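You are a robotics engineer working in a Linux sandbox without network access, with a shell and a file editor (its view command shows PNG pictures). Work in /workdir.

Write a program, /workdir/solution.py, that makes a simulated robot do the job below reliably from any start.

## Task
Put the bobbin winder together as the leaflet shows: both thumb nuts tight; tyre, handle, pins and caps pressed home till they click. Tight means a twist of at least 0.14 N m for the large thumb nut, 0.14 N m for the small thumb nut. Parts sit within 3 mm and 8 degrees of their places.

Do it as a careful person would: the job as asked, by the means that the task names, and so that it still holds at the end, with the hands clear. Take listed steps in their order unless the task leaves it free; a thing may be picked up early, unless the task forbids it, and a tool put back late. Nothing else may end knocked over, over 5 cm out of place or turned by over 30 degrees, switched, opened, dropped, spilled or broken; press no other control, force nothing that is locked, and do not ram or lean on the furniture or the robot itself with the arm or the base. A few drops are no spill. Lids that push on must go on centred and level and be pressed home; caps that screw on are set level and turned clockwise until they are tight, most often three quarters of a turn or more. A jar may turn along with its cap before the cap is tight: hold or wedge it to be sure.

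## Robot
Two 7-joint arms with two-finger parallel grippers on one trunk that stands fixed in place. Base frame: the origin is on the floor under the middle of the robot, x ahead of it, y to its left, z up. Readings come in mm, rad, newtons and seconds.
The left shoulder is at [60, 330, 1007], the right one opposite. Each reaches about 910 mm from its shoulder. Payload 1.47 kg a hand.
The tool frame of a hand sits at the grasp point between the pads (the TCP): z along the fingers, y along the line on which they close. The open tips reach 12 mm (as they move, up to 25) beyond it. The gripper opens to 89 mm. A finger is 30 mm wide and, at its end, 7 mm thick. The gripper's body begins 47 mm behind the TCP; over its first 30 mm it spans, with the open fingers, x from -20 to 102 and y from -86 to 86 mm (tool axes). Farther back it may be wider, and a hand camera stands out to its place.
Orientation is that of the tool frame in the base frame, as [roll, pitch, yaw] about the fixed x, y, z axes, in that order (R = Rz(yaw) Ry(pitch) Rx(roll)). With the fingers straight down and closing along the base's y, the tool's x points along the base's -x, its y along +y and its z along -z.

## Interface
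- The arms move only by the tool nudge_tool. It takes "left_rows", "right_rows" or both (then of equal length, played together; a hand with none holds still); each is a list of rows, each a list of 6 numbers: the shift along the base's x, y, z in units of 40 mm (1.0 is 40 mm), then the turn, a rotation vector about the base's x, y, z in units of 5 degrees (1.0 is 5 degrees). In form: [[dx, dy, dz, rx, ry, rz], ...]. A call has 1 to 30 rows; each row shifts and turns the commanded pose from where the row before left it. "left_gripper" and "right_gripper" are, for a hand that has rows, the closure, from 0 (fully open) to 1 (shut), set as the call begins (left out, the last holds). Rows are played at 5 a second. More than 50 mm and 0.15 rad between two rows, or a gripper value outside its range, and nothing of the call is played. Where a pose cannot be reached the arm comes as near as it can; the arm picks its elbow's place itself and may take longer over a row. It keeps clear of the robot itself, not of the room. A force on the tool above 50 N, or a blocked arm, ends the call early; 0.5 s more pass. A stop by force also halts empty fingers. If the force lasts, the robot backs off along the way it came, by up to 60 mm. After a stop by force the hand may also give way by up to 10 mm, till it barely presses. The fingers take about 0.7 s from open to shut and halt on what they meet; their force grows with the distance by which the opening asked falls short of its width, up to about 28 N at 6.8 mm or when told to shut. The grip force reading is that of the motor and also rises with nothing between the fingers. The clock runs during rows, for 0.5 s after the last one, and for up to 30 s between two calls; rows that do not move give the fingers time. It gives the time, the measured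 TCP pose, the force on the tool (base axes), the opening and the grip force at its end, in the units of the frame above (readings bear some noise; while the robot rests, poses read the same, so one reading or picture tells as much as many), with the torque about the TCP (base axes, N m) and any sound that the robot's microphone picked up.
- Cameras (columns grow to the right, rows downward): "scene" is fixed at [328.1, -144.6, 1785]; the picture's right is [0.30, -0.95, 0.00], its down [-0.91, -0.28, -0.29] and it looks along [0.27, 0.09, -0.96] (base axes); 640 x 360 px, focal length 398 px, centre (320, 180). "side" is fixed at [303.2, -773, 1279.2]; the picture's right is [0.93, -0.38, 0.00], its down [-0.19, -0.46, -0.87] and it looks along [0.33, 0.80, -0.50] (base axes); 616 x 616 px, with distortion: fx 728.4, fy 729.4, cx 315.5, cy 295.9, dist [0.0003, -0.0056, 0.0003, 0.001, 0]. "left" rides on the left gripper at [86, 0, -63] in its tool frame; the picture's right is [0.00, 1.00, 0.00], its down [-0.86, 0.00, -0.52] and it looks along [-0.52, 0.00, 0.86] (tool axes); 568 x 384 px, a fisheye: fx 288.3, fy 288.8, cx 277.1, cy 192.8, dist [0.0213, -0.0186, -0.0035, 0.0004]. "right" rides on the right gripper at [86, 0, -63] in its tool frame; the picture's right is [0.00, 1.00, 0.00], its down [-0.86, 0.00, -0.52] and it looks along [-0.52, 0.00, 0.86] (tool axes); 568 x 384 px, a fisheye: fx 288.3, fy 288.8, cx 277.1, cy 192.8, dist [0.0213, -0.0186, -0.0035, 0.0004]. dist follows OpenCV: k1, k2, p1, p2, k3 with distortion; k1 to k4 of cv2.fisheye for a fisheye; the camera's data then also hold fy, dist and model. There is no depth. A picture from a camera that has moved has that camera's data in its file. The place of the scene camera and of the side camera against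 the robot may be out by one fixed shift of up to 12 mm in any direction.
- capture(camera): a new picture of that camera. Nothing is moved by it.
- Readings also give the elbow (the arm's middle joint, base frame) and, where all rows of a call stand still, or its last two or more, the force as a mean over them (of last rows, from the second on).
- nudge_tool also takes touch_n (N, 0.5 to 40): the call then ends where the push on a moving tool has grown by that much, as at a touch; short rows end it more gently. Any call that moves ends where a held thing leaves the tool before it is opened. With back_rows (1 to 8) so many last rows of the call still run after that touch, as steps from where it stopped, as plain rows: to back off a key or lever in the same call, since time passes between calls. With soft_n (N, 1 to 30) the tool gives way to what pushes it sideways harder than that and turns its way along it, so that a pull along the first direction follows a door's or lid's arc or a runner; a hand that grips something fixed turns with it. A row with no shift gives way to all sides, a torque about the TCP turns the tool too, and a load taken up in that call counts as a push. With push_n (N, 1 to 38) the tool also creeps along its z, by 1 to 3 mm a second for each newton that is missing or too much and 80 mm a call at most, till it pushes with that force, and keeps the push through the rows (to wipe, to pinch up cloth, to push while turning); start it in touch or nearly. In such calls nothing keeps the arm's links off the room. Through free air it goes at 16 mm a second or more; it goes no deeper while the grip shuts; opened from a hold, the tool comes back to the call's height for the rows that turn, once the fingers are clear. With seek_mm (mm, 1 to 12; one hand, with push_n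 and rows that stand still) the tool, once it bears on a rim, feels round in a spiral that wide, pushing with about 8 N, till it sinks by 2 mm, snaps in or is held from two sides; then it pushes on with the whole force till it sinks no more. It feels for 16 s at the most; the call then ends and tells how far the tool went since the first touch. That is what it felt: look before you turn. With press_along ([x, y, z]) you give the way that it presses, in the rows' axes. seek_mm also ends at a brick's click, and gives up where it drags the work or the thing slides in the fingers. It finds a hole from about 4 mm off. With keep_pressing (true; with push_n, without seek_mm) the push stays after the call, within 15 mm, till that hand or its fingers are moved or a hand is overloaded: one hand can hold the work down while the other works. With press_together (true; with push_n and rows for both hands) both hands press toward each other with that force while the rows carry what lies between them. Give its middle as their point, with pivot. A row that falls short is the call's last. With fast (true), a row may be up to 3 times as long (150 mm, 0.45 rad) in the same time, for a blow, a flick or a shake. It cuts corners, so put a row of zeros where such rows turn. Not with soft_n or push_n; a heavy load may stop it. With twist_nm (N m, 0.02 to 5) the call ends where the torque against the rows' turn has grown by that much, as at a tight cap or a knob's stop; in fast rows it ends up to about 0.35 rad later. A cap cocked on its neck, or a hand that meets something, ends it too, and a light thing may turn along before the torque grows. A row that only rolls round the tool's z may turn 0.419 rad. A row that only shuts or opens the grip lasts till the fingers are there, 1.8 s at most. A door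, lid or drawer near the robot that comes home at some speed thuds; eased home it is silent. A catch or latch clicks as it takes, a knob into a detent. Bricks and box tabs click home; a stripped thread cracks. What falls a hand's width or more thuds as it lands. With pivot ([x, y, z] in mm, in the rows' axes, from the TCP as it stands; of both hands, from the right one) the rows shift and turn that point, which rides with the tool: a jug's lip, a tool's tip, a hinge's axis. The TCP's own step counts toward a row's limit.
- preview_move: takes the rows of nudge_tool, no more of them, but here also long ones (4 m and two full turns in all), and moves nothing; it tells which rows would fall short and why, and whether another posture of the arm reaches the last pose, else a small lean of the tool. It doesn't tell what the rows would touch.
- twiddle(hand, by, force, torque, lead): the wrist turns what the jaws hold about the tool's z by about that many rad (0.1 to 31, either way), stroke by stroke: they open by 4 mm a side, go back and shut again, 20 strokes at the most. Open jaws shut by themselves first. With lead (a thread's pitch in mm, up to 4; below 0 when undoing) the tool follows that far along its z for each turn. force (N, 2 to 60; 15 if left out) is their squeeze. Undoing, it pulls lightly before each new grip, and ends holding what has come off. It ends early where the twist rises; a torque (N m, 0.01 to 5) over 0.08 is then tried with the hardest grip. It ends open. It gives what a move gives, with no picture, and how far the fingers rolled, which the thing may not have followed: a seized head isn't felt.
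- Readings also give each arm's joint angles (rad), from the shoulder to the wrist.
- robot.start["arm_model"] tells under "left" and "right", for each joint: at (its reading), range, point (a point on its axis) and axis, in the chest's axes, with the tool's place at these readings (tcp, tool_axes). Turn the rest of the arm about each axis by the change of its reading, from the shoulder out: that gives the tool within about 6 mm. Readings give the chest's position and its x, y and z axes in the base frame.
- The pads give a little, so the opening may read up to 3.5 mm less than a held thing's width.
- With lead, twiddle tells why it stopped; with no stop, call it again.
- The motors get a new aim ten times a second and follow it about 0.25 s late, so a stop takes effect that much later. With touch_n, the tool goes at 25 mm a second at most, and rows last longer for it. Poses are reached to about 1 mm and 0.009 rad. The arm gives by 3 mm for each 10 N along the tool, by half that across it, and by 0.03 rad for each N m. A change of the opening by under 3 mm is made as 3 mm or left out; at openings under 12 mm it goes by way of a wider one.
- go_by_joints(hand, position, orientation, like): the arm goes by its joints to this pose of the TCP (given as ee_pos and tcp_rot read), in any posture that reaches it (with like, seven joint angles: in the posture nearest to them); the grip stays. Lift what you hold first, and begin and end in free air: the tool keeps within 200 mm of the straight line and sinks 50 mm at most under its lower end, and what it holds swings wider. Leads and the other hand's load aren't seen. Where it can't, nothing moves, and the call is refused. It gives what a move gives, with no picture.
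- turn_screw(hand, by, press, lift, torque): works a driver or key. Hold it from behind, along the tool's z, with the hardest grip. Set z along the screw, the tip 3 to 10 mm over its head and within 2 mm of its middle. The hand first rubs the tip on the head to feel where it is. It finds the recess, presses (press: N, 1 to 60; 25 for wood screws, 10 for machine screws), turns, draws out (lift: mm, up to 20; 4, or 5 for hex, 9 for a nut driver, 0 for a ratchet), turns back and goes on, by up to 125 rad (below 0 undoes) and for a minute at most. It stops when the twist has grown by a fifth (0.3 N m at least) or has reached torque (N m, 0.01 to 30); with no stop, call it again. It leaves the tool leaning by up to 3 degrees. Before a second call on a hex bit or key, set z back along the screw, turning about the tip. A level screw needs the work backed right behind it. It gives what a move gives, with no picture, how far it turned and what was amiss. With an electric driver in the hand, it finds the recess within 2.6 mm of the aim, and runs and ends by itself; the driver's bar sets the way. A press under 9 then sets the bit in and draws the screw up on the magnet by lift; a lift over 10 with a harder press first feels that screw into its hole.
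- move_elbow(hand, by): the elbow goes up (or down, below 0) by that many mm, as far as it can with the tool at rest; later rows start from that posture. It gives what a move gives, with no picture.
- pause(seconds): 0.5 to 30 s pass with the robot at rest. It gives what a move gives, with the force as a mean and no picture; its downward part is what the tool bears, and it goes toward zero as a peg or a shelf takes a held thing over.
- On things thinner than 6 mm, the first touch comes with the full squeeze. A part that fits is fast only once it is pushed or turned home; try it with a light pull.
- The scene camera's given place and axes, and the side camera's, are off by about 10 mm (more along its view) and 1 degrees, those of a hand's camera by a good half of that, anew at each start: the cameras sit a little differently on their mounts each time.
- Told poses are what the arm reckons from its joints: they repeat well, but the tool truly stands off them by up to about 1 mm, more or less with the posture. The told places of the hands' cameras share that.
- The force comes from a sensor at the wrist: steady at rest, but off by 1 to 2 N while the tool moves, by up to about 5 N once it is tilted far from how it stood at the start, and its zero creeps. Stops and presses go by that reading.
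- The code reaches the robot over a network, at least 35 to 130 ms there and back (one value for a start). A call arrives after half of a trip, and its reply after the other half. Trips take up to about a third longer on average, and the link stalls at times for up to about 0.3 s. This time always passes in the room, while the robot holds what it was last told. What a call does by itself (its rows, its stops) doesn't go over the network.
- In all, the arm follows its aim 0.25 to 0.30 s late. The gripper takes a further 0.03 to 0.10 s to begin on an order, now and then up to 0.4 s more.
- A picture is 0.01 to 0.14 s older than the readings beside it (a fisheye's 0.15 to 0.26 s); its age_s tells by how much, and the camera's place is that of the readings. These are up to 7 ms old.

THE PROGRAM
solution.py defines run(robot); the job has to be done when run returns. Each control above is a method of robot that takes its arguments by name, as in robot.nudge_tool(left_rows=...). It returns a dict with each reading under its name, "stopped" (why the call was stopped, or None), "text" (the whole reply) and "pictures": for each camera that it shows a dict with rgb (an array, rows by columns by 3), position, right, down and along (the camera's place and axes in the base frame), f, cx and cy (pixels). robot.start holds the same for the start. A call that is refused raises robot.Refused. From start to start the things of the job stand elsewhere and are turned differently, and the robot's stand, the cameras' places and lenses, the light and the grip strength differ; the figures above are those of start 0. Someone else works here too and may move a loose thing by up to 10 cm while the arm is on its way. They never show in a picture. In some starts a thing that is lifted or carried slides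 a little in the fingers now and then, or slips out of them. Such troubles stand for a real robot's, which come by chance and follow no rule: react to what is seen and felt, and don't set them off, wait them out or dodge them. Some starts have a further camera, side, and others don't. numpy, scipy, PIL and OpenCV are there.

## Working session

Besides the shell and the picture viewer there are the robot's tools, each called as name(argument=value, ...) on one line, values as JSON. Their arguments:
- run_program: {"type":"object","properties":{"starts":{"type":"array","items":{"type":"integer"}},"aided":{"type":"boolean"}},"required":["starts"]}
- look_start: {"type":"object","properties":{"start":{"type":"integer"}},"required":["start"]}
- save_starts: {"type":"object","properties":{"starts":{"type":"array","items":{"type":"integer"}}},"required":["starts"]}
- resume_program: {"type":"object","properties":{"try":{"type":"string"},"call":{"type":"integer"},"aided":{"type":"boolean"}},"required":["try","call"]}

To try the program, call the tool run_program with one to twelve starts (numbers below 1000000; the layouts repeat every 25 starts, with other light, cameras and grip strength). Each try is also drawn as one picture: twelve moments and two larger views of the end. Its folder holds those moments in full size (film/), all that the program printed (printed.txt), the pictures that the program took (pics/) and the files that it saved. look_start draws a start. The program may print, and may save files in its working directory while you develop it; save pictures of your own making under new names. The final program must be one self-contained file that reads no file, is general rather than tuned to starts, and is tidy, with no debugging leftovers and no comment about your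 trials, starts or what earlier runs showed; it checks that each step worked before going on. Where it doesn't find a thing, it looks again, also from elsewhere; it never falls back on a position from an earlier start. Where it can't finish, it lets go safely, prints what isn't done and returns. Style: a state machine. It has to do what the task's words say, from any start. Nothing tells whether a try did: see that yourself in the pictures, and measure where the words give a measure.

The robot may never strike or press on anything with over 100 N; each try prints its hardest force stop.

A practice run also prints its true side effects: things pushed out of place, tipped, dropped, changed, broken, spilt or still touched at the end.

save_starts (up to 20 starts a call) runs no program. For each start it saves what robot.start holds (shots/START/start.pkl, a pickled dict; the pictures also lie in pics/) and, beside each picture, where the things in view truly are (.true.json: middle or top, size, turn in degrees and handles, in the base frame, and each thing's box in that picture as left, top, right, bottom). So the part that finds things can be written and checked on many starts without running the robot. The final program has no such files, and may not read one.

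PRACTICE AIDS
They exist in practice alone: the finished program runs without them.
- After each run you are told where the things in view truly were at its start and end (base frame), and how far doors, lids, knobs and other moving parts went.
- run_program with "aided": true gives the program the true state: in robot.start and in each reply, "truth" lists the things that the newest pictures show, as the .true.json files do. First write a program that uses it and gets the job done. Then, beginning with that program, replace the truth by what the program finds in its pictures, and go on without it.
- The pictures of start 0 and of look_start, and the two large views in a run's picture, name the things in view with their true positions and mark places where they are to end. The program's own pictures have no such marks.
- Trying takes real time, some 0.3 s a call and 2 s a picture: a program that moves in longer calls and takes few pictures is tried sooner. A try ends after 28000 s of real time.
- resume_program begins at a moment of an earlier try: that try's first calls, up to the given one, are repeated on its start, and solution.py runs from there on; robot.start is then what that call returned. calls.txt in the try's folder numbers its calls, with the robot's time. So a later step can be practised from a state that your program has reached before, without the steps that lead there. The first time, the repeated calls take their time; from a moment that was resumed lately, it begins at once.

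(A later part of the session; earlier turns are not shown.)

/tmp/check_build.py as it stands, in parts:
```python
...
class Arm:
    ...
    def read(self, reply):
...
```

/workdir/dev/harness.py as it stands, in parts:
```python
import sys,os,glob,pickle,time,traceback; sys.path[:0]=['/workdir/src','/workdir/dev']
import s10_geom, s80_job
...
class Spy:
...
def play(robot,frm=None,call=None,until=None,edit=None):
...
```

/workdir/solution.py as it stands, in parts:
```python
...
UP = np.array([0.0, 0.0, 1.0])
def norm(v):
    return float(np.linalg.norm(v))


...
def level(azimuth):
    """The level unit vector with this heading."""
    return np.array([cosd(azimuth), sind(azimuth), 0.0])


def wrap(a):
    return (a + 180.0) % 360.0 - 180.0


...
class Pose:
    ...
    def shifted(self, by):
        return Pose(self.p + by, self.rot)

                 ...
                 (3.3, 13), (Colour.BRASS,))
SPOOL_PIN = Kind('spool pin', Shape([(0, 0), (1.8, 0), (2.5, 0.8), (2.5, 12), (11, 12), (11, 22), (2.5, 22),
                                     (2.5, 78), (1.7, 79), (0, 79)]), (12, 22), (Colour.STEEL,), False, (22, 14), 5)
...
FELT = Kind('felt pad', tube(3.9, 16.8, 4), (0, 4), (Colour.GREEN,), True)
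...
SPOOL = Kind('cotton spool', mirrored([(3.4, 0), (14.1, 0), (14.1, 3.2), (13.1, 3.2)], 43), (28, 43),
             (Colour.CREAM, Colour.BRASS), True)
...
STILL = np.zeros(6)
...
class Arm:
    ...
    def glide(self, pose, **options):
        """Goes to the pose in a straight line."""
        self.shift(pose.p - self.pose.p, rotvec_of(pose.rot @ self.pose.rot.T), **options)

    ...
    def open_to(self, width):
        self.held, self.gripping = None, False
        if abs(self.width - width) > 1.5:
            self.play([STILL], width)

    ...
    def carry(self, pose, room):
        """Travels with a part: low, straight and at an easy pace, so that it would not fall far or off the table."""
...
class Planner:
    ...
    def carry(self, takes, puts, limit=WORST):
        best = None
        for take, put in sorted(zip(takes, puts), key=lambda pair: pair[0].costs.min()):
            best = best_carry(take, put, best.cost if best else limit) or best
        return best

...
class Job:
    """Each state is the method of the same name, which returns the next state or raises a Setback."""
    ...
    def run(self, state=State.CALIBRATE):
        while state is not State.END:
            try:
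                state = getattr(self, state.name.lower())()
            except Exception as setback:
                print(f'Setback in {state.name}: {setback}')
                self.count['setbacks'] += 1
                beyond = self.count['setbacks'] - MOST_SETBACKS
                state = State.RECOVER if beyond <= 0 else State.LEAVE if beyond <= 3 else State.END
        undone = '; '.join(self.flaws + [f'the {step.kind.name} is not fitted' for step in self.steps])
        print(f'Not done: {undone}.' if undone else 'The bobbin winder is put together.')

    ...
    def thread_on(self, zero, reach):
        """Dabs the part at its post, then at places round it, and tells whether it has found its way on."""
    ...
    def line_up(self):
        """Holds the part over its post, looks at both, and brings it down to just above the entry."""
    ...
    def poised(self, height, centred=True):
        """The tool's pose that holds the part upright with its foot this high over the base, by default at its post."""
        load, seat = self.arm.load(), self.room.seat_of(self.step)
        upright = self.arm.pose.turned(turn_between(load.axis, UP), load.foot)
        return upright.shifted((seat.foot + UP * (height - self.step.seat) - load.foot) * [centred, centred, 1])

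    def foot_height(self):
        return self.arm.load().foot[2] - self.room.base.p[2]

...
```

```bash
cd /workdir && cat > /tmp/k.py <<'E'
import glob,re,numpy as np
rows=[]
for f in sorted(glob.glob('/workdir/runs/0*_start*/out.txt')):
    t=open(f).read()
    out=[]
    for name in ('felt pad','cotton spool'):
        m=re.findall(r'FIT #\d+ %s t=(\d+).*?\n(.*?)\n[A-Z]'%name,t,re.S)
        if not m: continue
        L=re.findall(r'#\d+ foot \[(.*?)\] F \[(.*?)\]',m[-1][1])
        if len(L)<3: continue
        P=np.array([[float(x) for x in a.split()] for a,b in L]); F=np.array([[float(x) for x in b.split()] for a,b in L])
        out.append('t%s n%d '%(m[-1][0],len(L))+' '.join('(%.1f %.1f %.0f| %.1f %.1f %.1f)'%(p[0]-30,p[1]-92,p[2],*f) for p,f in zip(P[[0,-2,-1]][(2 if name=='felt pad' else 0):],F[[0,-2,-1]][(2 if name=='felt pad' else 0):])))
    if len(out)==2: print(f.split('/')[-2][:3]+'_'+f.split('/')[-2][9:],' || '.join(out), 'SLID' if 'slid aside' in t else '')
E
python /tmp/k.py | cut -c1-190
```

```text
023_4 t1624 n3 (0.4 -0.6 21| 0.5 0.4 -1.1) || t1733 n3 (0.4 0.0 76| 1.2 0.2 -1.8) (0.5 0.0 32| 0.3 0.4 -2.0) (0.8 -0.2 26| 0.5 0.0 -1.6) 
024_1 t1943 n3 (-0.6 -0.1 22| -0.7 -0.1 0.0) || t2053 n6 (0.3 0.2 79| 0.0 -0.1 0.9) (1.4 -0.4 33| -0.5 -0.2 0.2) (1.0 -0.5 26| -0.1 -0.3 0.6) 
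024_2 t1942 n3 (0.1 -0.4 22| -0.1 0.2 1.2) || t2053 n3 (-0.4 0.8 75| 0.3 0.1 1.1) (-0.1 0.8 31| 0.5 -0.5 0.7) (0.4 0.6 26| -1.0 0.1 3.9) 
024_3 t1709 n3 (0.0 -0.1 21| 0.3 0.3 1.6) || t1823 n3 (-0.1 0.0 75| 0.3 -0.1 0.7) (0.1 0.0 32| -0.1 -0.1 0.4) (0.0 -0.2 26| 0.1 0.1 1.2) 
026_10 t1895 n3 (0.2 -0.7 21| 0.2 0.3 0.5) || t2001 n3 (-0.5 -0.7 74| 0.8 0.5 -0.1) (-0.6 -0.6 32| 0.4 0.3 0.1) (-0.2 -0.7 26| -0.8 0.7 2.6) 
026_11 t1865 n3 (0.7 -0.1 21| -0.1 -2.2 3.3) || t2023 n3 (0.3 0.5 74| 0.7 -1.0 -0.3) (0.3 -0.2 32| 0.4 -1.1 -0.2) (0.3 0.7 26| 0.0 -1.6 1.1) 
026_4 t1968 n3 (0.3 -0.6 22| -1.6 1.3 1.5) || t2078 n3 (-0.4 0.3 74| -0.4 0.5 -1.8) (0.0 0.0 31| -0.4 0.6 -2.2) (0.5 0.0 26| -1.0 1.0 0.6) 
026_5 t1647 n3 (1.1 1.4 23| 0.2 0.6 1.0) || t1804 n25 (0.4 -0.3 79| 0.5 0.7 0.3) (2.2 -0.2 33| -2.3 -0.5 1.5) (2.1 -0.4 26| -3.2 0.0 1.2) 
026_6 t1814 n3 (0.2 0.0 22| -0.8 0.6 0.6) || t1927 n3 (-0.4 -0.4 75| -0.5 0.4 -0.6) (-0.5 -0.2 32| -0.5 0.5 -0.4) (-0.3 0.1 26| -0.2 0.6 0.2) 
026_7 t2091 n3 (-0.4 -0.3 21| -1.3 1.1 2.7) || t2205 n3 (0.3 0.1 75| -0.8 0.7 -0.2) (0.6 0.1 32| -0.1 0.8 0.1) (0.5 0.1 26| -0.7 0.9 2.5) 
026_8 t1701 n6 (-0.2 -0.2 22| -2.2 0.5 1.6) || t1820 n6 (-0.8 -0.6 94| -1.5 -0.2 -1.2) (-0.3 0.3 32| -1.4 -0.3 -1.1) (0.1 -0.1 26| -1.9 -0.2 -0.6) 
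029_25 t1740 n3 (0.3 -0.1 21| -1.1 0.2 3.7) || t1856 n3 (-0.1 -0.3 75| 1.3 0.2 1.8) (0.0 0.0 31| -0.5 0.2 1.1) (-0.1 -0.4 26| -1.4 0.1 3.9) 
029_26 t1622 n3 (0.9 0.6 21| 0.8 0.0 1.8) || t1736 n3 (-0.2 -0.1 74| 0.9 0.2 0.2) (0.2 -0.4 33| 0.9 0.3 0.1) (0.1 -0.3 26| 0.4 0.2 0.7) 
029_27 t1685 n6 (1.3 -0.4 22| -0.3 0.2 1.3) || t1812 n3 (-0.1 -0.8 74| -0.1 0.4 0.4) (-0.2 -0.9 31| 0.0 0.5 0.2) (0.7 -0.9 26| -1.0 0.5 3.3) 
029_28 t1675 n24 (-2.0 -0.3 24| 1.5 1.2 0.3) || t1861 n6 (0.5 -0.2 79| 0.0 0.9 0.5) (1.6 -0.1 32| -0.2 0.0 0.1) (1.5 -0.6 27| -1.0 0.8 3.1) 
029_29 t1936 n3 (0.2 -0.5 21| -0.9 0.8 2.1) || t2053 n3 (0.1 0.2 75| 0.4 0.4 -0.4) (-0.1 0.7 32| 1.2 0.1 -1.0) (0.4 0.5 26| 0.7 0.6 3.1) 
029_30 t1622 n3 (0.2 0.5 21| -1.4 0.1 2.5) || t1779 n3 (-0.5 0.1 75| 0.0 -0.3 -0.3) (-0.2 0.1 32| 0.6 -0.4 -0.5) (-0.4 0.0 26| 0.8 0.0 1.1) 
029_31 t1607 n3 (0.8 -0.1 21| -1.1 -0.6 2.3) || t1722 n3 (-0.4 0.0 74| 0.6 -0.9 -0.9) (-0.2 0.0 33| 0.6 -1.3 -1.0) (-0.3 0.0 26| 0.8 -1.0 0.4) 
029_32 t1678 n3 (0.6 -0.3 22| -0.2 -0.9 0.7) || t1792 n3 (0.1 0.0 75| 0.0 -1.0 0.4) (-0.1 0.0 32| 0.0 -0.8 -0.1) (0.5 0.0 26| -0.7 -0.7 3.2) 
029_33 t1820 n3 (-0.7 -0.5 21| -2.3 1.1 3.3) || t1936 n3 (0.5 0.1 75| -0.5 0.3 0.1) (-0.3 0.4 32| -0.5 0.7 -0.1) (-0.1 0.2 26| -0.9 0.9 0.4) 
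029_34 t2018 n3 (-0.1 -0.5 22| -0.2 0.0 1.0) || t2123 n3 (0.0 -0.1 75| -0.6 -1.7 0.5) (0.0 0.6 31| -0.6 -1.1 -0.5) (0.5 0.2 26| -0.5 -0.6 0.6) 
029_35 t1609 n3 (0.4 0.0 21| -2.9 0.8 2.9) || t1722 n3 (0.0 -0.1 76| -1.4 -0.1 0.5) (-0.1 0.1 32| -1.3 -0.3 0.9) (-0.2 -0.1 26| -1.5 -0.1 0.8) 
029_36 t2115 n5 (0.8 0.6 22| 1.7 0.1 -0.5) || t2275 n3 (0.4 -0.6 76| 1.3 0.7 -0.3) (0.0 0.0 31| 1.2 0.6 -0.6) (0.3 -0.3 26| 1.5 0.3 0.4) 
038_51 t2015 n3 (1.0 -0.5 21| 0.5 0.1 0.7) || t2127 n3 (1.8 -0.5 75| 0.6 -0.1 1.2) (0.1 0.4 31| 1.0 0.3 1.2) (0.1 0.0 26| 0.9 0.0 1.6) 
038_52 t1794 n3 (-0.2 0.1 22| -0.3 -0.7 3.2) || t1920 n3 (0.4 0.4 75| 0.4 -0.8 0.6) (0.3 0.5 32| 0.6 -0.6 0.5) (0.5 0.1 26| 0.8 -0.5 4.3) 
038_53 t1745 n4 (0.0 0.2 22| -1.0 1.2 0.3) || t1863 n3 (0.7 1.4 75| -1.0 1.1 -0.2) (0.2 -0.7 32| -1.1 1.2 0.0) (0.4 -0.5 26| -1.0 1.4 0.7) 
038_54 t1599 n13 (0.7 0.2 21| 0.5 -0.4 0.8) || t1751 n3 (0.0 0.4 75| 1.1 -0.2 -0.5) (0.2 -0.2 32| 0.1 -0.1 -0.7) (0.6 -0.3 26| 0.0 -0.2 -0.3) 
038_55 t1543 n3 (0.4 -0.6 23| 1.7 -0.7 -0.2) || t1693 n3 (1.0 0.2 74| -0.2 -1.5 -1.0) (-0.1 0.2 31| 1.6 -1.4 -0.6) (0.3 0.0 27| 1.3 -1.4 0.0) 
038_56 t2333 n3 (0.5 0.7 22| 0.4 -1.1 1.5) || t2446 n3 (1.0 0.2 75| 0.5 -0.7 0.6) (-0.3 -0.1 32| 2.3 -1.1 0.3) (0.3 -1.0 27| 0.6 -0.4 1.0) 
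038_57 t1546 n3 (0.1 -0.8 22| 1.6 0.3 1.1) || t1651 n12 (1.0 1.1 79| 1.5 0.2 1.0) (0.1 -0.2 32| 2.0 0.3 0.5) (0.1 -0.4 26| 2.4 0.1 4.1) 
038_59 t1615 n3 (0.0 0.0 21| 0.4 0.8 0.2) || t1741 n3 (-0.2 -0.4 74| 0.3 0.7 0.0) (0.6 0.5 32| 0.5 1.0 0.3) (-0.5 -0.3 26| 1.0 1.4 0.8) 
038_60 t2185 n3 (0.1 -0.7 23| 0.9 0.1 0.2) || t2303 n3 (1.4 0.4 75| 0.9 -2.0 -0.5) (0.4 0.8 32| 0.7 -0.2 -0.4) (1.0 0.0 27| 0.9 -0.8 0.3) 
038_61 t1815 n3 (0.5 -0.6 21| 1.8 1.3 -0.3) || t1967 n3 (1.5 -0.4 75| 1.5 1.4 -0.7) (-0.2 -0.2 33| 3.1 0.9 -0.2) (0.2 0.0 26| 1.9 1.3 0.0) 
046_12 t1540 n7 (-0.3 0.1 22| -0.4 -0.1 0.5) || t1657 n7 (-0.5 1.3 92| -0.2 -0.3 -0.5) (0.3 -0.4 31| 0.0 0.1 0.0) (0.5 -0.8 26| 0.1 0.6 0.3) 
046_18 t2340 n3 (0.5 -0.4 22| -1.2 1.0 4.1) || t2452 n3 (-0.4 -0.7 75| -1.0 0.6 1.3) (-0.4 0.4 32| -1.4 0.5 1.3) (0.3 -0.3 26| -1.6 -0.1 4.2) 
046_21 t1623 n3 (0.0 -0.9 22| -0.1 -0.2 0.6) || t1736 n3 (1.0 -0.6 75| -0.2 -0.3 0.0) (0.6 0.4 32| -0.2 -0.4 -0.1) (0.1 -0.2 26| 0.1 -0.3 0.4) 
046_22 t2240 n3 (0.0 -0.7 22| 1.1 -0.1 0.2) || t2446 n3 (0.8 -0.7 74| 0.5 -1.0 -0.3) (0.2 0.2 31| 0.9 -1.3 -0.4) (0.0 -0.7 26| 0.8 -1.1 0.5) 
052_37 t1608 n3 (-0.2 0.0 26| -0.6 0.3 0.6) || t1729 n3 (2.0 -1.6 74| -0.1 0.4 0.4) (0.0 0.3 32| -0.2 0.3 0.6) (0.6 -0.3 26| -0.4 0.5 1.2) 
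052_38 t1812 n3 (0.1 1.1 21| -1.1 0.9 4.1) || t1939 n3 (0.0 0.4 75| 2.3 1.9 1.4) (0.0 0.0 32| 1.0 2.6 1.0) (-0.1 -0.1 26| 1.0 1.7 1.2) 
052_39 t1848 n3 (0.7 0.5 22| -0.8 -1.5 -0.3) || t1968 n3 (-0.2 0.8 75| -0.4 -0.4 -1.0) (0.2 0.5 31| -0.8 -0.4 -1.2) (0.8 0.0 26| -0.4 -0.3 2.0) 
052_40 t1749 n3 (-0.1 0.3 22| -2.0 0.5 2.6) || t1879 n3 (0.9 0.3 75| -1.2 0.0 -0.3) (0.1 0.4 32| -1.3 0.2 -0.2) (0.1 -0.2 26| -1.2 0.2 0.5) 
052_41 t1767 n3 (0.3 -0.2 22| -1.8 0.2 2.1) || t1884 n3 (1.1 -0.3 74| -0.5 -0.6 -1.0) (-0.2 0.0 32| -0.3 -0.4 -0.8) (-0.4 -0.2 26| -0.6 0.2 -0.2) 
052_42 t1800 n3 (0.0 0.6 21| -1.6 0.8 3.3) || t1919 n3 (1.2 0.9 76| -0.9 -0.1 1.1) (0.9 0.0 32| -1.1 0.5 0.7) (0.9 0.4 26| -0.8 0.1 1.5) 
052_43 t1708 n3 (0.1 0.0 20| -1.0 0.3 1.4) || t1825 n3 (-0.3 0.0 75| -0.2 -0.1 -0.3) (-0.1 -0.2 32| 0.1 0.0 0.1) (-0.5 0.5 27| 0.0 -0.9 2.8) 
052_44 t1676 n3 (-0.3 0.0 22| 0.6 -0.8 0.0) || t1783 n3 (-0.1 0.7 75| 1.3 -1.0 -0.7) (-0.1 -0.4 32| 1.0 -1.0 -0.5) (0.3 -0.4 26| 0.4 -0.8 2.7) 
052_45 t1574 n3 (0.2 -0.9 22| -1.2 -0.2 2.4) || t1692 n4 (-0.5 -0.3 76| 0.9 -1.3 1.1) (-0.2 -0.2 32| 0.0 -0.7 -0.4) (0.8 -0.3 26| -0.4 -1.1 0.1) 
052_47 t2016 n3 (0.1 -0.4 22| -0.4 -0.7 0.5) || t2158 n3 (0.4 -0.5 75| 1.2 -0.2 0.2) (-0.4 -0.7 32| 0.0 -0.3 -0.1) (0.1 -0.7 26| -0.2 -0.3 0.3) 
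052_48 t1936 n3 (0.1 0.1 22| -1.8 0.8 3.0) || t2168 n3 (0.0 0.8 75| 0.2 0.0 0.3) (-0.1 0.6 33| -0.5 0.2 0.0) (0.0 0.2 26| -0.1 -0.1 0.7) 
054_62 t1871 n3 (0.1 -0.1 21| -1.7 0.3 3.3) || t2183 n3 (0.3 -0.6 76| 0.2 -0.2 0.3) (-0.1 -0.5 31| -0.3 -0.2 0.2) (0.1 -0.5 26| -1.2 0.0 3.4) 
054_63 t2079 n3 (-0.2 -0.1 21| -1.5 0.6 3.1) || t2221 n3 (1.0 1.1 74| -0.9 0.0 -0.1) (0.4 0.0 32| -0.2 0.3 0.2) (-0.1 0.5 26| -0.4 -0.4 2.9) 
054_64 t2151 n3 (0.1 -0.2 21| 0.1 0.6 0.2) || t2285 n3 (-0.7 -0.3 75| 1.1 0.0 0.6) (0.3 0.3 32| 0.6 0.2 0.7) (0.4 0.1 26| 0.5 0.1 1.2) 
054_65 t1969 n3 (-0.4 -0.3 20| -0.2 2.7 1.6) || t2107 n3 (1.4 -0.7 75| 1.1 0.3 -0.4) (0.1 -0.6 31| 0.9 0.3 -0.2) (0.6 -0.7 26| 0.3 0.6 2.8) 
054_66 t1836 n3 (0.5 -0.4 22| -0.6 -0.2 1.7) || t1959 n3 (1.6 0.0 75| -0.9 -0.8 1.1) (0.1 0.1 32| 0.1 -2.7 1.2) (0.5 0.3 26| -0.4 -1.3 2.0) 
054_67 t1843 n3 (0.5 0.2 21| 0.1 -0.5 1.2) || t1984 n3 (0.1 1.4 74| 0.8 -0.5 -0.1) (-0.1 -1.0 32| -0.1 0.0 0.5) (0.0 0.2 25| -0.2 -0.6 1.1) 
054_68 t1905 n3 (0.2 0.4 22| 0.1 0.1 0.4) || t2037 n3 (-0.7 0.5 75| 1.7 0.3 0.5) (-0.2 0.2 34| 0.4 0.1 -0.1) (0.3 0.2 27| 0.1 -0.1 0.6) 
054_69 t1651 n3 (0.8 0.2 22| 0.7 0.2 3.2) || t1779 n3 (-0.3 0.4 76| 0.7 0.3 -0.6) (0.3 0.3 32| 0.4 0.4 -0.6) (0.5 0.6 26| 0.4 0.0 2.8) 
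054_70 t1656 n3 (0.5 -0.1 22| -2.1 -0.7 2.8) || t1795 n4 (-0.4 0.9 77| 0.8 -2.2 2.2) (0.2 0.1 32| -0.9 -1.6 -0.1) (0.7 0.0 26| -0.6 -1.9 0.4) 
054_71 t1793 n7 (0.3 0.5 22| 0.5 -0.7 2.0) || t1938 n7 (0.6 0.3 77| 2.4 -0.6 4.8) (0.2 0.5 32| 0.0 -0.4 2.0) (0.7 0.5 26| 0.2 -0.3 2.1) 
057_87 t1724 n3 (0.0 -0.1 21| 2.7 -0.5 1.6) || t1856 n3 (-1.0 0.7 75| 0.6 -0.4 0.5) (-0.5 0.7 32| -0.1 -0.5 0.5) (0.1 0.4 26| 0.1 -0.5 3.4) 
057_88 t1748 n3 (0.6 0.3 21| 1.3 0.2 3.7) || t1881 n3 (-0.1 0.8 75| 1.2 0.0 0.9) (0.4 -0.6 33| 0.8 -0.4 0.8) (0.4 -0.4 26| 0.7 -0.1 1.4) 
057_89 t2005 n3 (0.4 0.3 22| -1.5 0.6 3.7) || t2140 n3 (0.0 0.0 75| -0.4 0.2 0.3) (0.1 0.5 32| -0.2 0.1 0.4) (0.1 -0.5 26| -0.7 0.4 3.2) 
057_90 t1935 n3 (0.6 0.3 22| -3.1 0.0 3.7) || t2072 n3 (0.5 1.1 75| -1.8 1.0 0.7) (0.1 0.1 32| -1.9 1.4 0.6) (0.8 0.3 26| -2.8 1.7 3.5) SLID
057_91 t1784 n3 (0.3 0.2 22| 0.0 -0.5 -0.4) || t1902 n3 (-1.1 -0.1 74| 0.0 -0.2 -0.8) (-0.5 0.2 32| -0.6 0.1 -1.0) (0.1 -0.2 26| -0.6 0.1 -0.3) 
057_92 t1720 n3 (0.5 -0.1 22| 0.8 1.3 2.4) || t1848 n3 (-1.1 1.0 75| 1.7 0.8 0.2) (-0.4 0.1 32| 1.1 1.0 -0.1) (-0.6 -0.2 26| 1.6 0.8 3.4) 
057_93 t1793 n3 (0.3 -0.4 22| -0.8 0.5 3.0) || t1930 n3 (-0.8 -1.7 75| 0.6 0.3 0.4) (0.1 -0.6 32| -0.2 0.3 0.3) (0.5 -0.5 26| -0.2 0.4 0.9) 
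057_94 t1815 n3 (0.0 0.2 21| -1.7 0.4 3.3) || t1954 n3 (-0.3 0.1 75| 0.7 0.1 0.7) (-0.2 -0.3 31| -0.2 0.2 0.2) (-0.6 0.1 26| 0.1 -0.6 3.0) 
057_95 t2182 n4 (-0.4 0.3 19| 0.1 -0.6 0.2) || t2315 n3 (-0.5 -0.3 75| 0.4 -0.7 0.4) (-0.3 -0.5 31| 0.2 -0.4 0.2) (-0.3 0.0 26| 0.0 -0.5 3.2) 
057_96 t1911 n3 (-0.3 -0.5 22| -0.4 0.6 2.9) || t2043 n3 (2.0 0.6 75| -0.2 0.0 0.2) (0.8 0.3 33| 0.6 0.4 0.4) (0.2 -0.2 26| 0.8 0.1 0.9) SLID
057_97 t1996 n3 (0.2 -0.2 22| -1.0 0.6 0.6) || t2134 n3 (-0.4 -1.4 75| 1.3 0.4 -0.3) (-0.6 -0.2 31| -0.4 0.5 -0.4) (0.0 -0.8 26| -1.1 1.0 2.7) 
057_98 t1799 n3 (0.2 -0.1 22| 0.1 0.1 0.3) || t1915 n3 (-0.6 -0.1 76| 0.3 0.0 -0.1) (0.2 -0.3 33| 0.0 0.0 -0.2) (0.6 -0.4 26| 0.1 0.3 0.6) 
062_28 t394 n3 (0.1 -0.2 22| -0.3 1.2 0.9) || t450 n3 (0.3 -0.3 75| -0.1 1.0 -0.1) (0.1 -0.3 31| 0.1 0.8 0.0) (-0.4 -0.2 32| 2.5 0.8 -1.2) 
062_62 t374 n3 (-0.2 1.3 21| -1.2 -0.2 3.0) || t431 n3 (0.9 0.3 76| 1.3 -0.1 0.4) (-0.1 -0.2 32| 1.9 -0.5 -0.4) (-0.2 -0.4 32| 1.2 0.4 0.4) 
062_63 t375 n3 (0.5 0.1 22| -0.2 0.5 2.8) || t440 n3 (0.2 0.7 75| 0.3 0.3 -0.1) (-0.1 0.4 33| 1.4 -0.1 0.4) (-0.2 0.7 32| 1.7 -0.9 -0.7) 
062_64 t466 n3 (0.0 -0.1 22| -1.7 0.0 3.5) || t529 n3 (0.4 0.1 74| -0.2 0.0 0.5) (-0.2 -0.4 32| -0.3 -0.1 0.5) (0.5 0.4 32| -0.6 -0.1 0.6) 
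062_66 t388 n3 (-0.3 0.0 25| -0.4 0.2 0.3) || t448 n3 (0.4 0.4 74| 0.0 -1.9 0.2) (0.2 0.9 31| -0.1 -0.8 -0.1) (0.5 0.7 32| -0.7 0.2 -0.3) 
062_87 t333 n3 (0.4 -0.1 22| -0.7 -0.6 0.7) || t389 n3 (-0.7 0.3 74| 1.7 -0.1 0.6) (0.1 -0.4 32| 0.3 -0.1 -0.2) (-0.3 0.4 32| 1.3 -0.6 0.1) 
062_88 t380 n3 (0.1 0.3 21| 0.6 -0.7 2.0) || t441 n3 (0.5 0.0 74| 0.8 -0.6 0.2) (-0.1 0.5 32| 0.7 -0.4 0.8) (-0.1 0.5 32| 0.7 -0.2 0.8) 
062_90 t440 n3 (-0.1 0.0 21| -1.3 0.7 2.5) || t500 n3 (-0.7 -1.0 74| 0.8 0.3 -0.4) (-0.4 -0.8 32| 0.2 0.6 -0.3) (-0.1 0.2 32| 0.4 0.3 -0.4) 
062_92 t331 n3 (0.0 0.2 22| -0.6 0.0 2.8) || t387 n3 (0.3 -0.2 74| 1.2 -0.6 -0.5) (-0.2 0.1 32| 0.7 -0.8 0.1) (0.1 0.0 32| 0.5 -0.4 0.2) 
062_93 t347 n3 (0.4 -0.1 22| -1.5 1.1 2.8) || t406 n3 (0.7 0.3 75| -0.1 0.5 -0.1) (-0.3 0.2 32| 0.2 0.6 0.0) (-0.3 0.2 32| 0.1 0.5 -0.1) 
062_98 t346 n3 (-0.1 -0.1 22| -1.1 0.4 2.9) || t405 n3 (-0.9 1.0 74| 1.1 -0.1 -0.1) (0.0 0.1 31| 0.9 0.1 0.3) (-0.2 0.4 33| 0.8 0.0 0.0) 
063_100 t1883 n3 (-0.3 0.3 21| 0.7 -1.4 1.5) || t1942 n3 (-0.1 0.3 75| 0.2 -0.2 -0.3) (-0.2 0.1 32| 0.2 -0.1 -0.1) (0.2 -0.2 26| -0.4 0.0 2.3) 
063_102 t2127 n3 (0.3 -0.5 21| -1.4 1.1 1.7) || t2182 n3 (-1.8 3.2 74| 0.2 0.4 -0.2) (-0.7 -0.3 33| -0.7 0.2 0.0) (0.0 -0.5 26| -0.6 0.2 0.4) 
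063_103 t1952 n3 (0.1 0.1 20| -1.6 1.1 3.1) || t2012 n3 (0.5 1.8 76| 0.3 -0.5 0.5) (-0.1 -0.3 31| -0.3 0.8 0.0) (0.2 -0.4 26| -0.4 0.9 0.8) 
063_104 t2032 n3 (-0.2 -0.4 22| -0.6 0.9 3.0) || t2092 n3 (-0.6 -0.8 75| 0.2 0.5 0.0) (0.0 0.3 32| 0.5 0.5 0.5) (0.4 -0.4 26| 0.4 0.7 1.1) 
063_105 t1702 n3 (-0.4 -0.7 21| 0.8 2.2 1.2) || t1755 n3 (-0.9 0.1 74| 2.9 1.4 0.7) (-0.1 -0.7 32| 0.6 1.4 0.9) (-0.4 -0.2 26| 2.0 1.7 3.3) 
063_106 t1828 n3 (0.4 -0.1 22| 0.1 1.0 1.4) || t1886 n3 (0.3 0.0 74| 0.3 0.9 -0.3) (0.2 0.3 31| 0.4 0.8 -0.5) (0.2 -0.1 26| -0.3 1.3 2.6) 
063_107 t1716 n3 (-0.3 0.8 21| -0.4 -1.4 3.8) || t1780 n3 (-1.1 0.5 75| 2.1 -1.8 2.6) (-0.5 -0.2 32| 0.4 -1.5 1.7) (-0.2 0.0 26| -0.1 -1.4 2.6) 
063_108 t1723 n3 (-0.1 -1.5 22| 0.1 -0.4 1.0) || t1788 n3 (0.4 -1.7 75| -0.8 -0.7 0.1) (0.0 -0.4 32| -0.2 -0.5 0.7) (-0.1 0.0 27| -0.4 -0.9 0.9) 
063_109 t1780 n3 (-0.1 0.0 23| -0.2 0.0 1.1) || t1840 n3 (2.5 0.7 78| 0.8 0.0 0.4) (0.0 -0.1 32| 0.8 -0.1 0.0) (0.5 -0.2 27| 0.5 -0.1 0.8) 
063_110 t1969 n3 (0.0 -1.1 21| -1.6 1.3 3.6) || t2033 n3 (-0.2 -1.1 75| 0.5 0.3 1.2) (0.0 0.3 32| 2.4 -0.7 1.1) (-0.3 -0.2 26| 0.7 0.1 1.8) 
063_121 t1763 n3 (-0.1 -0.2 22| 1.0 -0.2 1.0) || t1821 n3 (0.1 1.0 75| 0.9 -0.4 0.3) (-0.2 -0.3 32| 1.5 -0.2 0.3) (-0.2 0.1 26| 0.5 -0.1 0.9) 
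065_123 t1855 n3 (-0.2 -0.2 21| 0.2 0.0 1.2) || t1910 n3 (0.2 0.3 75| 0.3 -0.1 0.5) (-0.2 -0.3 32| 0.2 -0.1 0.7) (0.7 -0.5 26| 0.0 0.3 1.1) 
065_124 t1902 n3 (0.3 -0.3 22| -0.4 0.0 -0.1) || t1966 n3 (1.4 0.5 75| -0.1 0.0 -0.4) (-0.6 -0.6 32| 0.5 0.3 -0.4) (0.2 0.2 26| -0.2 -0.1 0.4) 
065_125 t1823 n3 (0.3 -0.1 22| 0.2 0.0 0.8) || t1882 n3 (-0.6 1.2 75| 0.0 -0.2 -0.3) (-0.7 -0.4 31| 0.2 -0.1 -0.2) (-0.2 -0.9 26| -0.9 0.2 2.4) 
065_126 t1952 n3 (0.6 -0.6 23| 0.3 -0.1 0.6) || t2010 n3 (0.5 -0.3 74| 0.5 0.2 0.3) (-0.5 -0.5 31| 0.9 0.2 0.2) (-0.4 0.1 26| 0.3 -0.2 0.9) 
065_127 t1899 n3 (-0.1 -0.2 21| -0.4 0.7 2.0) || t1955 n3 (-0.1 0.8 76| 1.4 0.3 -1.2) (-0.4 -0.6 31| 1.4 0.6 -1.3) (-0.3 -0.3 25| 0.4 0.8 1.6) 
065_128 t1687 n3 (0.1 -0.6 22| 0.5 1.4 -0.1) || t1742 n3 (0.0 -0.5 75| 0.5 0.9 -0.7) (-0.4 0.2 31| 1.1 0.3 -0.9) (0.5 0.1 26| -0.8 0.1 2.2) 
065_129 t1841 n3 (0.3 -0.3 22| 0.0 0.1 1.8) || t1898 n4 (-0.6 1.0 76| 2.6 0.2 0.3) (-0.8 0.3 32| 1.5 0.0 -1.1) (-0.1 0.3 26| 0.5 0.2 1.7) 
065_130 t1806 n3 (0.0 -0.4 22| -0.7 -1.0 2.9) || t1860 n3 (0.1 -0.8 75| -0.2 -0.6 0.4) (0.2 0.4 32| -0.6 -0.4 0.1) (0.5 -0.2 26| -0.6 -0.4 0.8) 
065_131 t1721 n3 (0.0 0.1 21| 1.0 -1.7 0.7) || t1780 n16 (0.9 2.3 78| 1.4 -1.3 3.5) (0.1 0.0 32| 0.8 -2.0 -0.1) (0.8 -0.5 26| 0.4 -2.0 0.8) 
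065_135 t2044 n6 (0.0 -0.5 74| 0.0 0.0 -1.2) || t2138 n3 (0.1 -0.6 75| 0.4 0.3 -0.2) (-0.1 -0.2 32| 0.1 0.3 -0.1) (0.7 -0.3 26| 1.2 0.3 2.5) 
065_137 t1751 n3 (0.6 0.1 22| 0.9 0.2 0.4) || t1804 n3 (-0.1 0.4 75| 0.6 -0.3 -0.9) (-0.5 0.0 31| 1.0 -0.3 -1.0) (-0.4 -0.3 26| -0.2 -0.1 2.1) 
065_143 t1921 n3 (0.6 -0.2 22| -1.7 1.0 3.4) || t1979 n3 (0.1 1.4 74| 0.0 0.3 -0.8) (0.1 0.0 32| -0.7 0.5 -0.5) (0.6 -0.3 26| -0.2 0.3 0.3) 
069_138 t384 n3 (0.5 -0.5 21| -1.2 0.9 3.3) || t438 n3 (1.5 -0.8 75| 0.2 0.5 -0.3) (0.1 0.3 31| 0.3 0.5 -0.3) (0.4 -0.6 32| 0.1 0.7 -0.1) 
069_28 t382 n4 (1.0 -0.3 22| -1.4 1.2 3.6) || t443 n3 (-0.4 0.3 75| -0.5 0.7 0.5) (-0.2 -0.1 32| -0.1 0.8 0.1) (-0.2 0.4 32| -0.3 0.7 0.1) 
069_64 t449 n3 (0.1 -0.3 21| -0.8 0.2 2.5) || t507 n3 (0.3 0.6 74| -0.3 -0.3 0.5) (0.1 0.5 32| -0.3 -0.1 0.8) (0.4 0.3 32| -0.2 -0.3 0.3) 
069_90 t469 n3 (-0.6 -0.2 22| 0.5 1.2 2.9) || t539 n3 (-0.5 0.3 74| 0.3 0.6 -0.5) (0.5 0.1 33| 0.5 0.7 -0.2) (0.3 -0.1 32| -0.1 0.5 -0.2) 
```

```bash
cd /workdir && ls -d runs/05[3-9]* runs/06[0-2]* | tr '\n' ' '; echo; for d in runs/058* runs/059* runs/060* runs/061*; do echo "== $d"; ls $d | tr '\n' ' '; head -c 1500 $d/printed.txt; [ -f $d/out.txt ] && head -30 $d/out.txt | cut -c1-200; done; sed -n '1375,1430p' runs/066_start138/calls.txt | cut -c1-220; ls runs/066_start138
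```

```text
runs/053_start38 runs/054_start62 runs/054_start63 runs/054_start64 runs/054_start65 runs/054_start66 runs/054_start67 runs/054_start68 runs/054_start69 runs/054_start70 runs/054_start71 runs/054_start72 runs/054_start73 runs/055_start72 runs/056_start73 runs/057_start87 runs/057_start88 runs/057_start89 runs/057_start90 runs/057_start91 runs/057_start92 runs/057_start93 runs/057_start94 runs/057_start95 runs/057_start96 runs/057_start97 runs/057_start98 runs/058_start96 runs/059_start96 runs/060_start96 runs/061_start96 runs/062_start28 runs/062_start62 runs/062_start63 runs/062_start64 runs/062_start66 runs/062_start87 runs/062_start88 runs/062_start90 runs/062_start92 runs/062_start93 runs/062_start96 runs/062_start98 
== runs/058_start96
calls.txt ck film film.png fits.png out.txt pics printed.txt solution.py v VERIFY #1505 cotton spool t=0 cpu=0
    #1507 tcp [ 27.8  93.2 135.6] F [0.4 0.3 0.3] w 0.0  
   base 56 [736.14  90.58 755.52] 0.15
   on post [(-0.1, 1, 0.54, 0.7), (-0.1, 1, 0.54, 0.7)]
   tip [-2.73 -0.78 -0.05] 0.29
   felt [(2.2, 0.11, -15, 0.24), (9.5, 0.57, 21, 0.66)]
CENTRE_FELT #1515 cotton spool t=2073 cpu=1
  felt [-8.16 -4.9  -0.  ] [l l5 to43 y0 top o42 c2.5] [ 0.5  -0.87  0.  ]
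   base 51 [735.96  90.45 755.52] 0.15
    #1525 tcp [17.1 84.  49.2] F [0.4 0.3 0.1] w 42.0 {'touch_n': 6} 
    #1526 tcp [16.7 84.4 44.4] F [0.4 0.2 0.2] w 42.0 {'touch_n': 4} 
    #1527 tcp [16.6 84.2 44.6] F [ 1.  -0.6  0.2] w 33.9  
    #1530 tcp [16.7 84.2 44.6] F [-2.1  0.   1.1] w 33.9 {'touch_n': 8} 
    #1531 tcp [17.  84.3 44.7] F [-6.1 -1.2  1.7] w 33.9 {'touch_n': 8} 
    #1532 tcp [17.2 84.3 44.9] F [-8.8 -0.8  2.9] w 33.9 {'touch_n': 8} 
    #1533 tcp [17.8 85.  45.4] F [-10.3  -1.7   3.4] w 33.9 {'touch_n': 8} 
    #1534 tcp [18.2 85.1 45.6] F [-14.5  -1.2   5.9] w 33.9 {'touch_n': 8} 
    #1535 tcp [19.1 85.1 45.9] F [-14.2  -2.3   6.1] w 33.9 {'touch_n': 8} 
VERIFY #1540 cotton spool t=2101 cpu=2
    #1542 tcp [ 19.   85.1 163.2] F [0.4 0.1 0. ] w 0.0  
   base 73 [736.48  91.34 755.52] -0.03
   on post [(0.6, 1, 0.3, 0.65), (0.9, 1, 0.33, 0.65)]
   tip [ 3.24 -1.24 -0.09] 0.25
   felt [(2.6, 0.16, -10, 0.66), (8.5, 0.42, 11, 0.61)]
CENTRE_FELT #1554 cotton spool t=2116 cpu=3
  felt [-7.41 -4.08  0.  ] [l l5 to35 y0 top o42 c2.6] [ 0.38 -0.92  0.  ]
   base 52 [736.45  90.87 755.52] -0.04
    #1562 tcp [20.8 88.  48.9] F [0.4 0.3 0.1] w 42.0 {'touch_n': 6} 
    #1563 tcp [20.7 87.6 44.8] F [0.6 0.2 0.1] w 42.0 {'touch_n': 4} 
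    #1564 tcp [21.2 86.9 44.9] F [ 1.1 -1.5  1.3] w 33.6  
== runs/059_start96
calls.txt ck film film.png fits.png out.txt pics printed.txt solution.py v VERIFY #1505 cotton spool t=0 cpu=0
    #1507 tcp [ 27.8  93.2 135.6] F [0.4 0.3 0.3] w 0.0  
   base 57 [736.14  90.58 755.52] 0.15
   on post [(-0.1, 1, 0.54, 0.71), (-0.1, 1, 0.54, 0.71)]
   tip [-2.77 -0.8  -0.02] 0.30
   felt [(2.3, 0.1, -16, 0.24), (9.5, 0.56, 20, 0.66)]
CENTRE_FELT #1515 cotton spool t=2073 cpu=1
   base 52 [735.97  90.47 755.52] 0.16
    #1525 tcp [17.5 83.9 50.1] F [0.4 0.2 0. ] w 42.0 {'touch_n': 6} 
    #1526 tcp [17.2 84.8 44.7] F [0.5 0.3 0.2] w 42.0 {'touch_n': 4} 
    #1527 tcp [16.8 84.7 44.3] F [0.6 0.2 0.3] w 33.9  
  >> up moved [0. 0. 0.] along 0.0 F [ 2.2 -0.5 -3.3] T [-0.15  0.02 -0.03] rot [0. 0. 0.]
    #1529 tcp [16.8 84.8 44.4] F [ 2.8 -0.5 -6.2] w 33.9  
  >> up moved [-0.   0.1  0.1] along -0.0 F [ 2.8 -0.5 -6.2] T [-0.12  0.05 -0.05] rot [-0.1  0.1 -0. ]
    #1530 tcp [16.8 84.8 44.6] F [ 3.6 -0.1 -9.5] w 33.9  
  >> up moved [-0.   0.1  0.3] along -0.0 F [ 3.6 -0.1 -9.5] T [-0.01  0.03 -0.03] rot [-0.1  0.1 -0.1]
    #1531 tcp [16.8 84.9 44.9] F [ 1.2 -0.2 -7.2] w 33.9  
  >> down moved [-0.   0.2  0.6] along -0.1 F [ 1.2 -0.2 -7.2] T [-0.18  0.13 -0.04] rot [-0.1  0.1 -0. ]
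  >> down moved [0.1 0.1 0.8] along -0.1 F [-0.4  0.4 -4.1] T [-0.1   0.14 -0.01] rot [-0.1  0.1 -0. ]
  >> down moved [0.1 0.1 0.8] along -0.1 F [-1.7  0.5  0.9] T [-0.04  0.12  0.  ] rot [0. 0. 0.]
  >> twist moved [ 1.  -0.9  0.6] along -0.4 F [-0.9 -0.9  1.5] T [-0.08  0.07 -0.02] rot [0.1 0.1 7.9]
  >> twist moved [ 1.9 -1.9  0.4] along -0.7 F [-0.1 -1.2  0.4] T [-0.06  0.06 -0.05] rot [-0.  0. 16.]
  >> twist moved [ 0.8 -0.8  0.4] along -0.3 F [ 0.7 -0.1  0.3] T [-0.14  0.03  0.02] rot [-0.1 -0.   8.2]
  >> twist moved [-0.1  0.   0.3] along 0.0 F [0.3 0.4 0.5] T [-0.14  0.05  0.02] rot [ 0.1 -0.1  0.1]
  >> twist moved [-0.7  1.6  0.2] along -0.2 F [-0.1  0.4  0.1] T [-0.02  0.07  0.05] rot [ 0.2  0.1 -7.8]
  >> twist moved [-1.3  2.7  0.2] along -0.2 F [ 0.4 -0.2  0.8] T [-0.06  0.06  0.04] rot [  0.2  -0.2 -16.1]
  >> twist moved [-0.7  0.9  0.2] along 0.1 F [-1.9  0.   0.6] T [-0.05  0.12 -0.07] rot [ 0.3 -0.1 -8.2]
  >> twist moved [ 0.1 -0.1  0.4] along -0.0 F [-1.7 -0.6 -0.1] T [-0.08  0.07 -0.02] rot [ 0.2 -0.  -0.2]
  >> out moved [-0.  -0.1  0.4] along 0.1 F [2.6 0.1 0. ] T [-0.13 -0.05  0.01] rot [ 0.1 -0.2 -0.3]
  >> out moved [-0.8 -0.3  0.2] along 0.8 F [4.9 0.6 0.2] T [-0.13  0.01 -0.03] rot [ 0.3 -0.5 -0.2]
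== runs/060_start96
calls.txt ck film film.png fits.png out.txt pics printed.txt solution.py v VERIFY #1505 cotton spool t=0 cpu=0
    #1507 tcp [ 27.1  93.3 136.1] F [0.4 0.4 0.3] w 0.0  
   base 58 [735.94  90.6  755.52] 0.15
   on post [(-0.1, 1, 0.51, 0.7), (-0.1, 1, 0.51, 0.7)]
   tip [0.59 0.01 0.03] 0.29
   felt [(1.3, 0.08, -18, 0.42), (9.4, 0.55, 19, 0.66)]
CENTRE_FELT #1515 cotton spool t=2073 cpu=1
   base 49 [735.8   90.48 755.52] 0.15
    #1525 tcp [20.3 86.2 50.5] F [0.5 0.2 0.3] w 42.0 {'touch_n': 6} 
    #1526 tcp [20.2 86.  44.3] F [0.3 0.2 0. ] w 42.0 {'touch_n': 4} 
    #1527 tcp [20.  86.  44.3] F [-0.6  0.8  0.5] w 33.9  
  >> twist off [-8.  -4.9  0.1] 9.4 F [-6.  -1.2  2.2] T [-0.11  0.21 -0.02] rot [-0.2  0.4  0. ]
  >> twist off [-8.  -4.7  0.1] 9.3 F [-2.6 -1.7  0.5] T [-0.04  0.16 -0.02] rot [-0.2  0.3  0. ]
  >> twist off [-7.9 -4.6  0.2] 9.2 F [-4.2 -2.8  0.6] T [-0.22  0.21 -0.03] rot [-0.3  0.4 -0.1]
  >> twist off [-5.9 -6.2  0.8] 8.6 F [-6.2 -2.5  1.2] T [-0.17  0.17  0.  ] rot [-0.1  0.6 14.8]
  >> twist off [-8.4 -1.7  0.8] 8.6 F [-2.2 -2.  -0.8] T [-0.11  0.12 -0.01] rot [ -0.5   0.2 -14.9]
  >> twist off [-5.9 -5.8  0.9] 8.2 F [-2.9 -2.7 -0.2] T [-0.25  0.08 -0.01] rot [-0.3  0.1 14.9]
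  >> twist off [-7.9 -1.8  1.1] 8.2 F [-5.8 -1.8  1.5] T [-0.02  0.12 -0.02] rot [ -0.4   0.3 -14.6]
  >> twist off [-5.5 -5.7  1.3] 7.9 F [-5.4 -2.8  1.4] T [-0.02  0.26 -0.04] rot [-0.6  0.5 14.9]
  >> twist off [-7.7 -1.8  1.5] 7.9 F [-2.1 -3.6 -1. ] T [-0.19  0.11 -0.03] rot [ -0.7  -0.1 -14.8]
  >> twist off [-5.5 -5.4  1.8] 7.7 F [-6.9 -2.1  1.7] T [-0.08  0.26 -0.03] rot [-0.3  0.4 14.8]
  >> twist off [-7.5 -1.8  1.9] 7.7 F [-1.  -3.8 -1.9] T [-0.4   0.08  0.01] rot [ -0.4   0.2 -14.9]
  >> twist off [-5.1 -5.2  2.2] 7.3 F [-7.7 -1.5  1. ] T [-0.02  0.26 -0.04] rot [-0.1  0.6 14.9]
  >> twist off [-7.4 -1.8  2.1] 7.6 F [-3.  -2.  -0.4] T [-0.04  0.06 -0.01] rot [ -0.3  -0.1 -14.9]
  >> twist off [-5.2 -5.3  2.2] 7.5 F [-4.8 -2.1  0.7] T [-0.18  0.18 -0.02] rot [-0.2  0.3 15. ]
  >> twist off [-7.3 -1.8  2.3] 7.5 F [-5.1 -2.8  0.9] T [-0.04  0.1  -0.04] rot [ -0.7   0.4 -14.8]
  >> twist off [-5.4 -5.1  2.6] 7.4 F [-3.9 -2.8  0.8] T [-0.13  0.15 -0.06] rot [-0.5  0.4 14.9]
  >> twist off [-7.2 -1.7  2.7] 7.4 F [-3.3 -2.5 -0.5] T [-0.15  0.16 -0.01] rot [ -0.6   0.3 -14.9]
  >> twist off [-5.1 -5.1  3. ] 7.2 F [-6.2 -2.3  1.5] T [-0.12  0.24 -0.01] rot [-0.4  0.5 15. ]
  >> twist off [-7.  -1.5  3. ] 7.2 F [-1.8 -3.  -1.5] T [-0.15  0.01  0.  ] rot [ -0.5  -0.1 -15.1]
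== runs/061_start96
calls.txt ck film film.png fits.png out.txt pics printed.txt solution.py v VERIFY #1505 cotton spool t=0 cpu=0
    #1507 tcp [ 27.1  93.3 136.1] F [0.4 0.4 0.3] w 0.0  
   base 58 [735.94  90.62 755.52] 0.15
   on post [(-0.0, 1, 0.5, 0.71), (-0.0, 1, 0.5, 0.71)]
   tip [ 0.6  -0.03  0.03] 0.30
   felt [(1.4, 0.1, -16, 0.41), (9.4, 0.58, 21, 0.65)]
CENTRE_FELT #1515 cotton spool t=2072 cpu=1
[l l10 to-48 y0 top o48 c2.4] [-0.87 -0.5   0.  ] [-0.86 -0.51 -0.  ]
   base 58 [735.73  90.44 755.52] 0.12
    #1524 tcp [23.  91.4 45.6] F [0.3 0.5 0.4] w 47.9 {'touch_n': 6} 
    #1525 tcp [23.7 91.3 40.7] F [0.5 0.4 0.5] w 47.9 {'touch_n': 4} 
    #1526 tcp [23.2 90.7 41. ] F [-0.7 -0.4  1.3] w 38.1  
  >> shut moved [-0.5 -0.6  0.3] w 38.1 F [-0.7 -0.4  1.3] T [-0.14  0.1  -0.02] None
  >> wait moved [-0.5 -0.5  0.3] w 38.1 F [-1.2 -0.7  1.4] T [-0.04  0.15 -0.03] None
  >> wait moved [-0.6 -0.6  0.3] w 38.1 F [ 0.6 -0.8  0.7] T [-0.06  0.07 -0.03] None
  >> wait moved [-0.8 -0.7  0.3] w 37.5 F [ 2.7  0.8 -0.7] T [-0.11 -0.05  0.  ] None
  >> wait moved [-0.7 -0.9  0.3] w 37.5 F [0.3 1.  0.7] T [-0.15  0.08 -0.05] None
  >> wait moved [-0.8 -0.9  0.2] w 37.5 F [ 0.9  0.1 -0.1] T [-0.06  0.1  -0.01] None
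  >> wait moved [-0.6 -1.   0.2] w 37.5 F [-2.7  0.6  1.4] T [-0.06  0.2  -0.04] None
  >> pause moved [-0.4 -1.1  0.3] w 37.5 F [-2.6 -0.2  1.1] T [ 0.02  0.26 -0.01] None
    #1534 twiddle fingers rolled: 0.0 strokes: 0 stopped: the jaws are shut, and hold nothing
  >> twiddle moved [-0.7 -1.1  0.3] w 37.5 F [-0.9  0.3  0.8] T [-0.16  0.11 -0.04] the jaws are shut, and hold nothing
    #1535 tcp [23.  90.2 41. ] F [0.  0.1 0.5] w 37.5  
  >> shut moved [-0.7 -1.1  0.3] w 37.5 F [0.  0.1 0.5] T [-0.17  0.08 -0.04] None
  >> wait moved [-0.8 -1.1  0.4] w 37.5 F [0.1 0.7 0.3] T [-0.06  0.11 -0.02] None
    #1537 twiddle fingers rolled: 0.0 strokes: 0 stopped: the jaws are shut, and hold nothing
  >> twiddle moved [-0.9 -1.1  0.4] w 37.5 F [0.4 0.3 0.4] T [-0.13  0.08 -0.03] the jaws are shut, and hold nothing
    #1538 tcp [22.8 90.2 41.1] F [-0.3  0.8  1.1] w 37.5  
  >> shut moved [-0.9 -1.1  0.4] w 37.5 F [-0.3  0.8  1.1] T [-0.09  0.11 -0.03] None
  >> wait moved [-0.9 -1.1  0.4] w 37.5 F [0.4 0.4 0.5] T [-0.16  0.08 -0.03] None
1375 1910.1 s capture
1376 1911.5 s nudge_tool
1377 1912.5 s nudge_tool
1378 1914.5 s nudge_tool
1379 1916.0 s nudge_tool
1380 1918.6 s nudge_tool
1381 1921.0 s nudge_tool
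1382 1922.0 s nudge_tool
1383 1923.4 s nudge_tool
1384 1924.8 s nudge_tool
1385 1926.0 s nudge_tool
1386 1927.2 s go_by_joints
1387 1928.6 s go_by_joints
1388 1929.7 s pause
1389 1929.7 s capture
1390 1930.6 s nudge_tool
1391 1932.1 s go_by_joints
1392 1933.7 s go_by_joints
1393 1934.5 s nudge_tool
1394 1935.6 s pause
1395 1935.7 s capture
1396 1937.4 s go_by_joints
1397 1938.5 s pause
1398 1938.5 s capture
1399 1939.4 s nudge_tool
1400 1941.0 s go_by_joints
1401 1942.5 s go_by_joints
1402 1943.3 s nudge_tool
1403 1944.4 s pause
1404 1944.4 s capture
1405 1946.2 s nudge_tool
1406 1948.2 s go_by_joints
1407 1949.5 s go_by_joints
1408 1951.1 s nudge_tool
1409 1952.2 s pause
1410 1952.2 s capture
1411 1954.5 s nudge_tool
1412 1956.3 s nudge_tool
1413 1957.3 s nudge_tool
1414 1959.1 s nudge_tool
1415 1962.3 s nudge_tool
1416 1963.3 s go_by_joints
1417 1964.3 s nudge_tool
1418 1965.4 s pause
1419 1965.5 s capture
1420 1966.8 s nudge_tool
1421 1967.8 s nudge_tool
1422 1969.8 s nudge_tool
1423 1971.2 s nudge_tool
1424 1973.7 s nudge_tool
1425 1974.5 s nudge_tool
1426 1975.6 s nudge_tool
1427 1976.7 s nudge_tool
1428 1977.7 s nudge_tool
1429 1978.7 s nudge_tool
1430 1979.7 s nudge_tool
calls.txt
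film
film.png
pics
printed.txt
solution.py
```

```bash
cd /workdir && cat > dev/probe3.py <<'E'
import sys; sys.path.insert(0,'/workdir/dev')
from harness import *
T={}
do=Spy.do
def doing(s,name,a):
    r=do(s,name,a); t=r.get('truth') or []; t=t if isinstance(t,list) else sum(t.values(),[])
    for x in t:
        if isinstance(x,dict): T[x.get('name')]=x
    return r
Spy.do=doing
def off(): return np.array(T['felt pad']['centre'])-T['spool pin']['centre']
def rel(): return T['felt pad']['yaw']-T['spool pin']['yaw']
fit0=Job.fit
def fit(self):
    arm,step=self.arm,self.step
    if step.kind is not FELT: return fit0(self)
    for reach in (1.5,2.8,4.0):
        zero=self.line_up()
        if self.thread_on(zero,reach): break
    arm.glide(self.poised(self.foot_height()),pace=0.5)
    held,home,opening=arm.held,self.poised(step.seat),self.carry.put.opening
    rng=np.random.default_rng(int(arm.pose.p[0]*100))
    arm.glide(home.shifted(UP*7),pace=5)
    for i in range(60):
        v='AB'[i%2]; side=np.r_[rng.normal(0,0.6,2),0]; zero=arm.force
        arm.glide(home.shifted(side+UP*(-3 if v=='A' else 1.0)),pace=1.0,touch_n=4)
        F=arm.force-zero; r0=rel()
        arm.open_to(opening); arm.glide(home.shifted(UP*35),pace=12); r1=rel()
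        arm.play([STILL],0); r2=rel(); w=arm.width; rs=[]
        pts=[np.zeros(3)]+[1.5*level(y) for y in range(0,361,30)]+[np.zeros(3)]
        rows=[r for a,b in zip(pts,pts[1:]) for r in (np.r_[b-a,0,0,0],STILL)]
        arm.play(rows); r3=rel()
        arm.open_to(opening); r4=rel()
        print('CYCLE',i,v,'F',F.round(1),'w',w,'jumps',[int(wrap(b-a)) for a,b in zip((r0,r1,r2,r3),(r1,r2,r3,r4))],'off',off(),'pin',T['spool pin']['centre'][2],T['spool pin']['yaw'])
        if norm(off()[:2])>3.5: print('EVENT'); raise SystemExit
        arm.glide(home.shifted(UP*4),pace=12); arm.glide(home,pace=4); arm.play([STILL],0); arm.glide(home.shifted(UP*7),pace=5)
    raise SystemExit
Job.fit=fit; Job.will_be_shut_in=lambda s,b:False
def edit(job,state): job.steps.sort(key=lambda s:s.kind not in (SPOOL_PIN,FELT,SPOOL))
def run(robot): play(robot,edit=edit,until=lambda job,s: job.count['setbacks']>3)
E
cp dev/probe3.py solution.py
```

```text
(no output)
```

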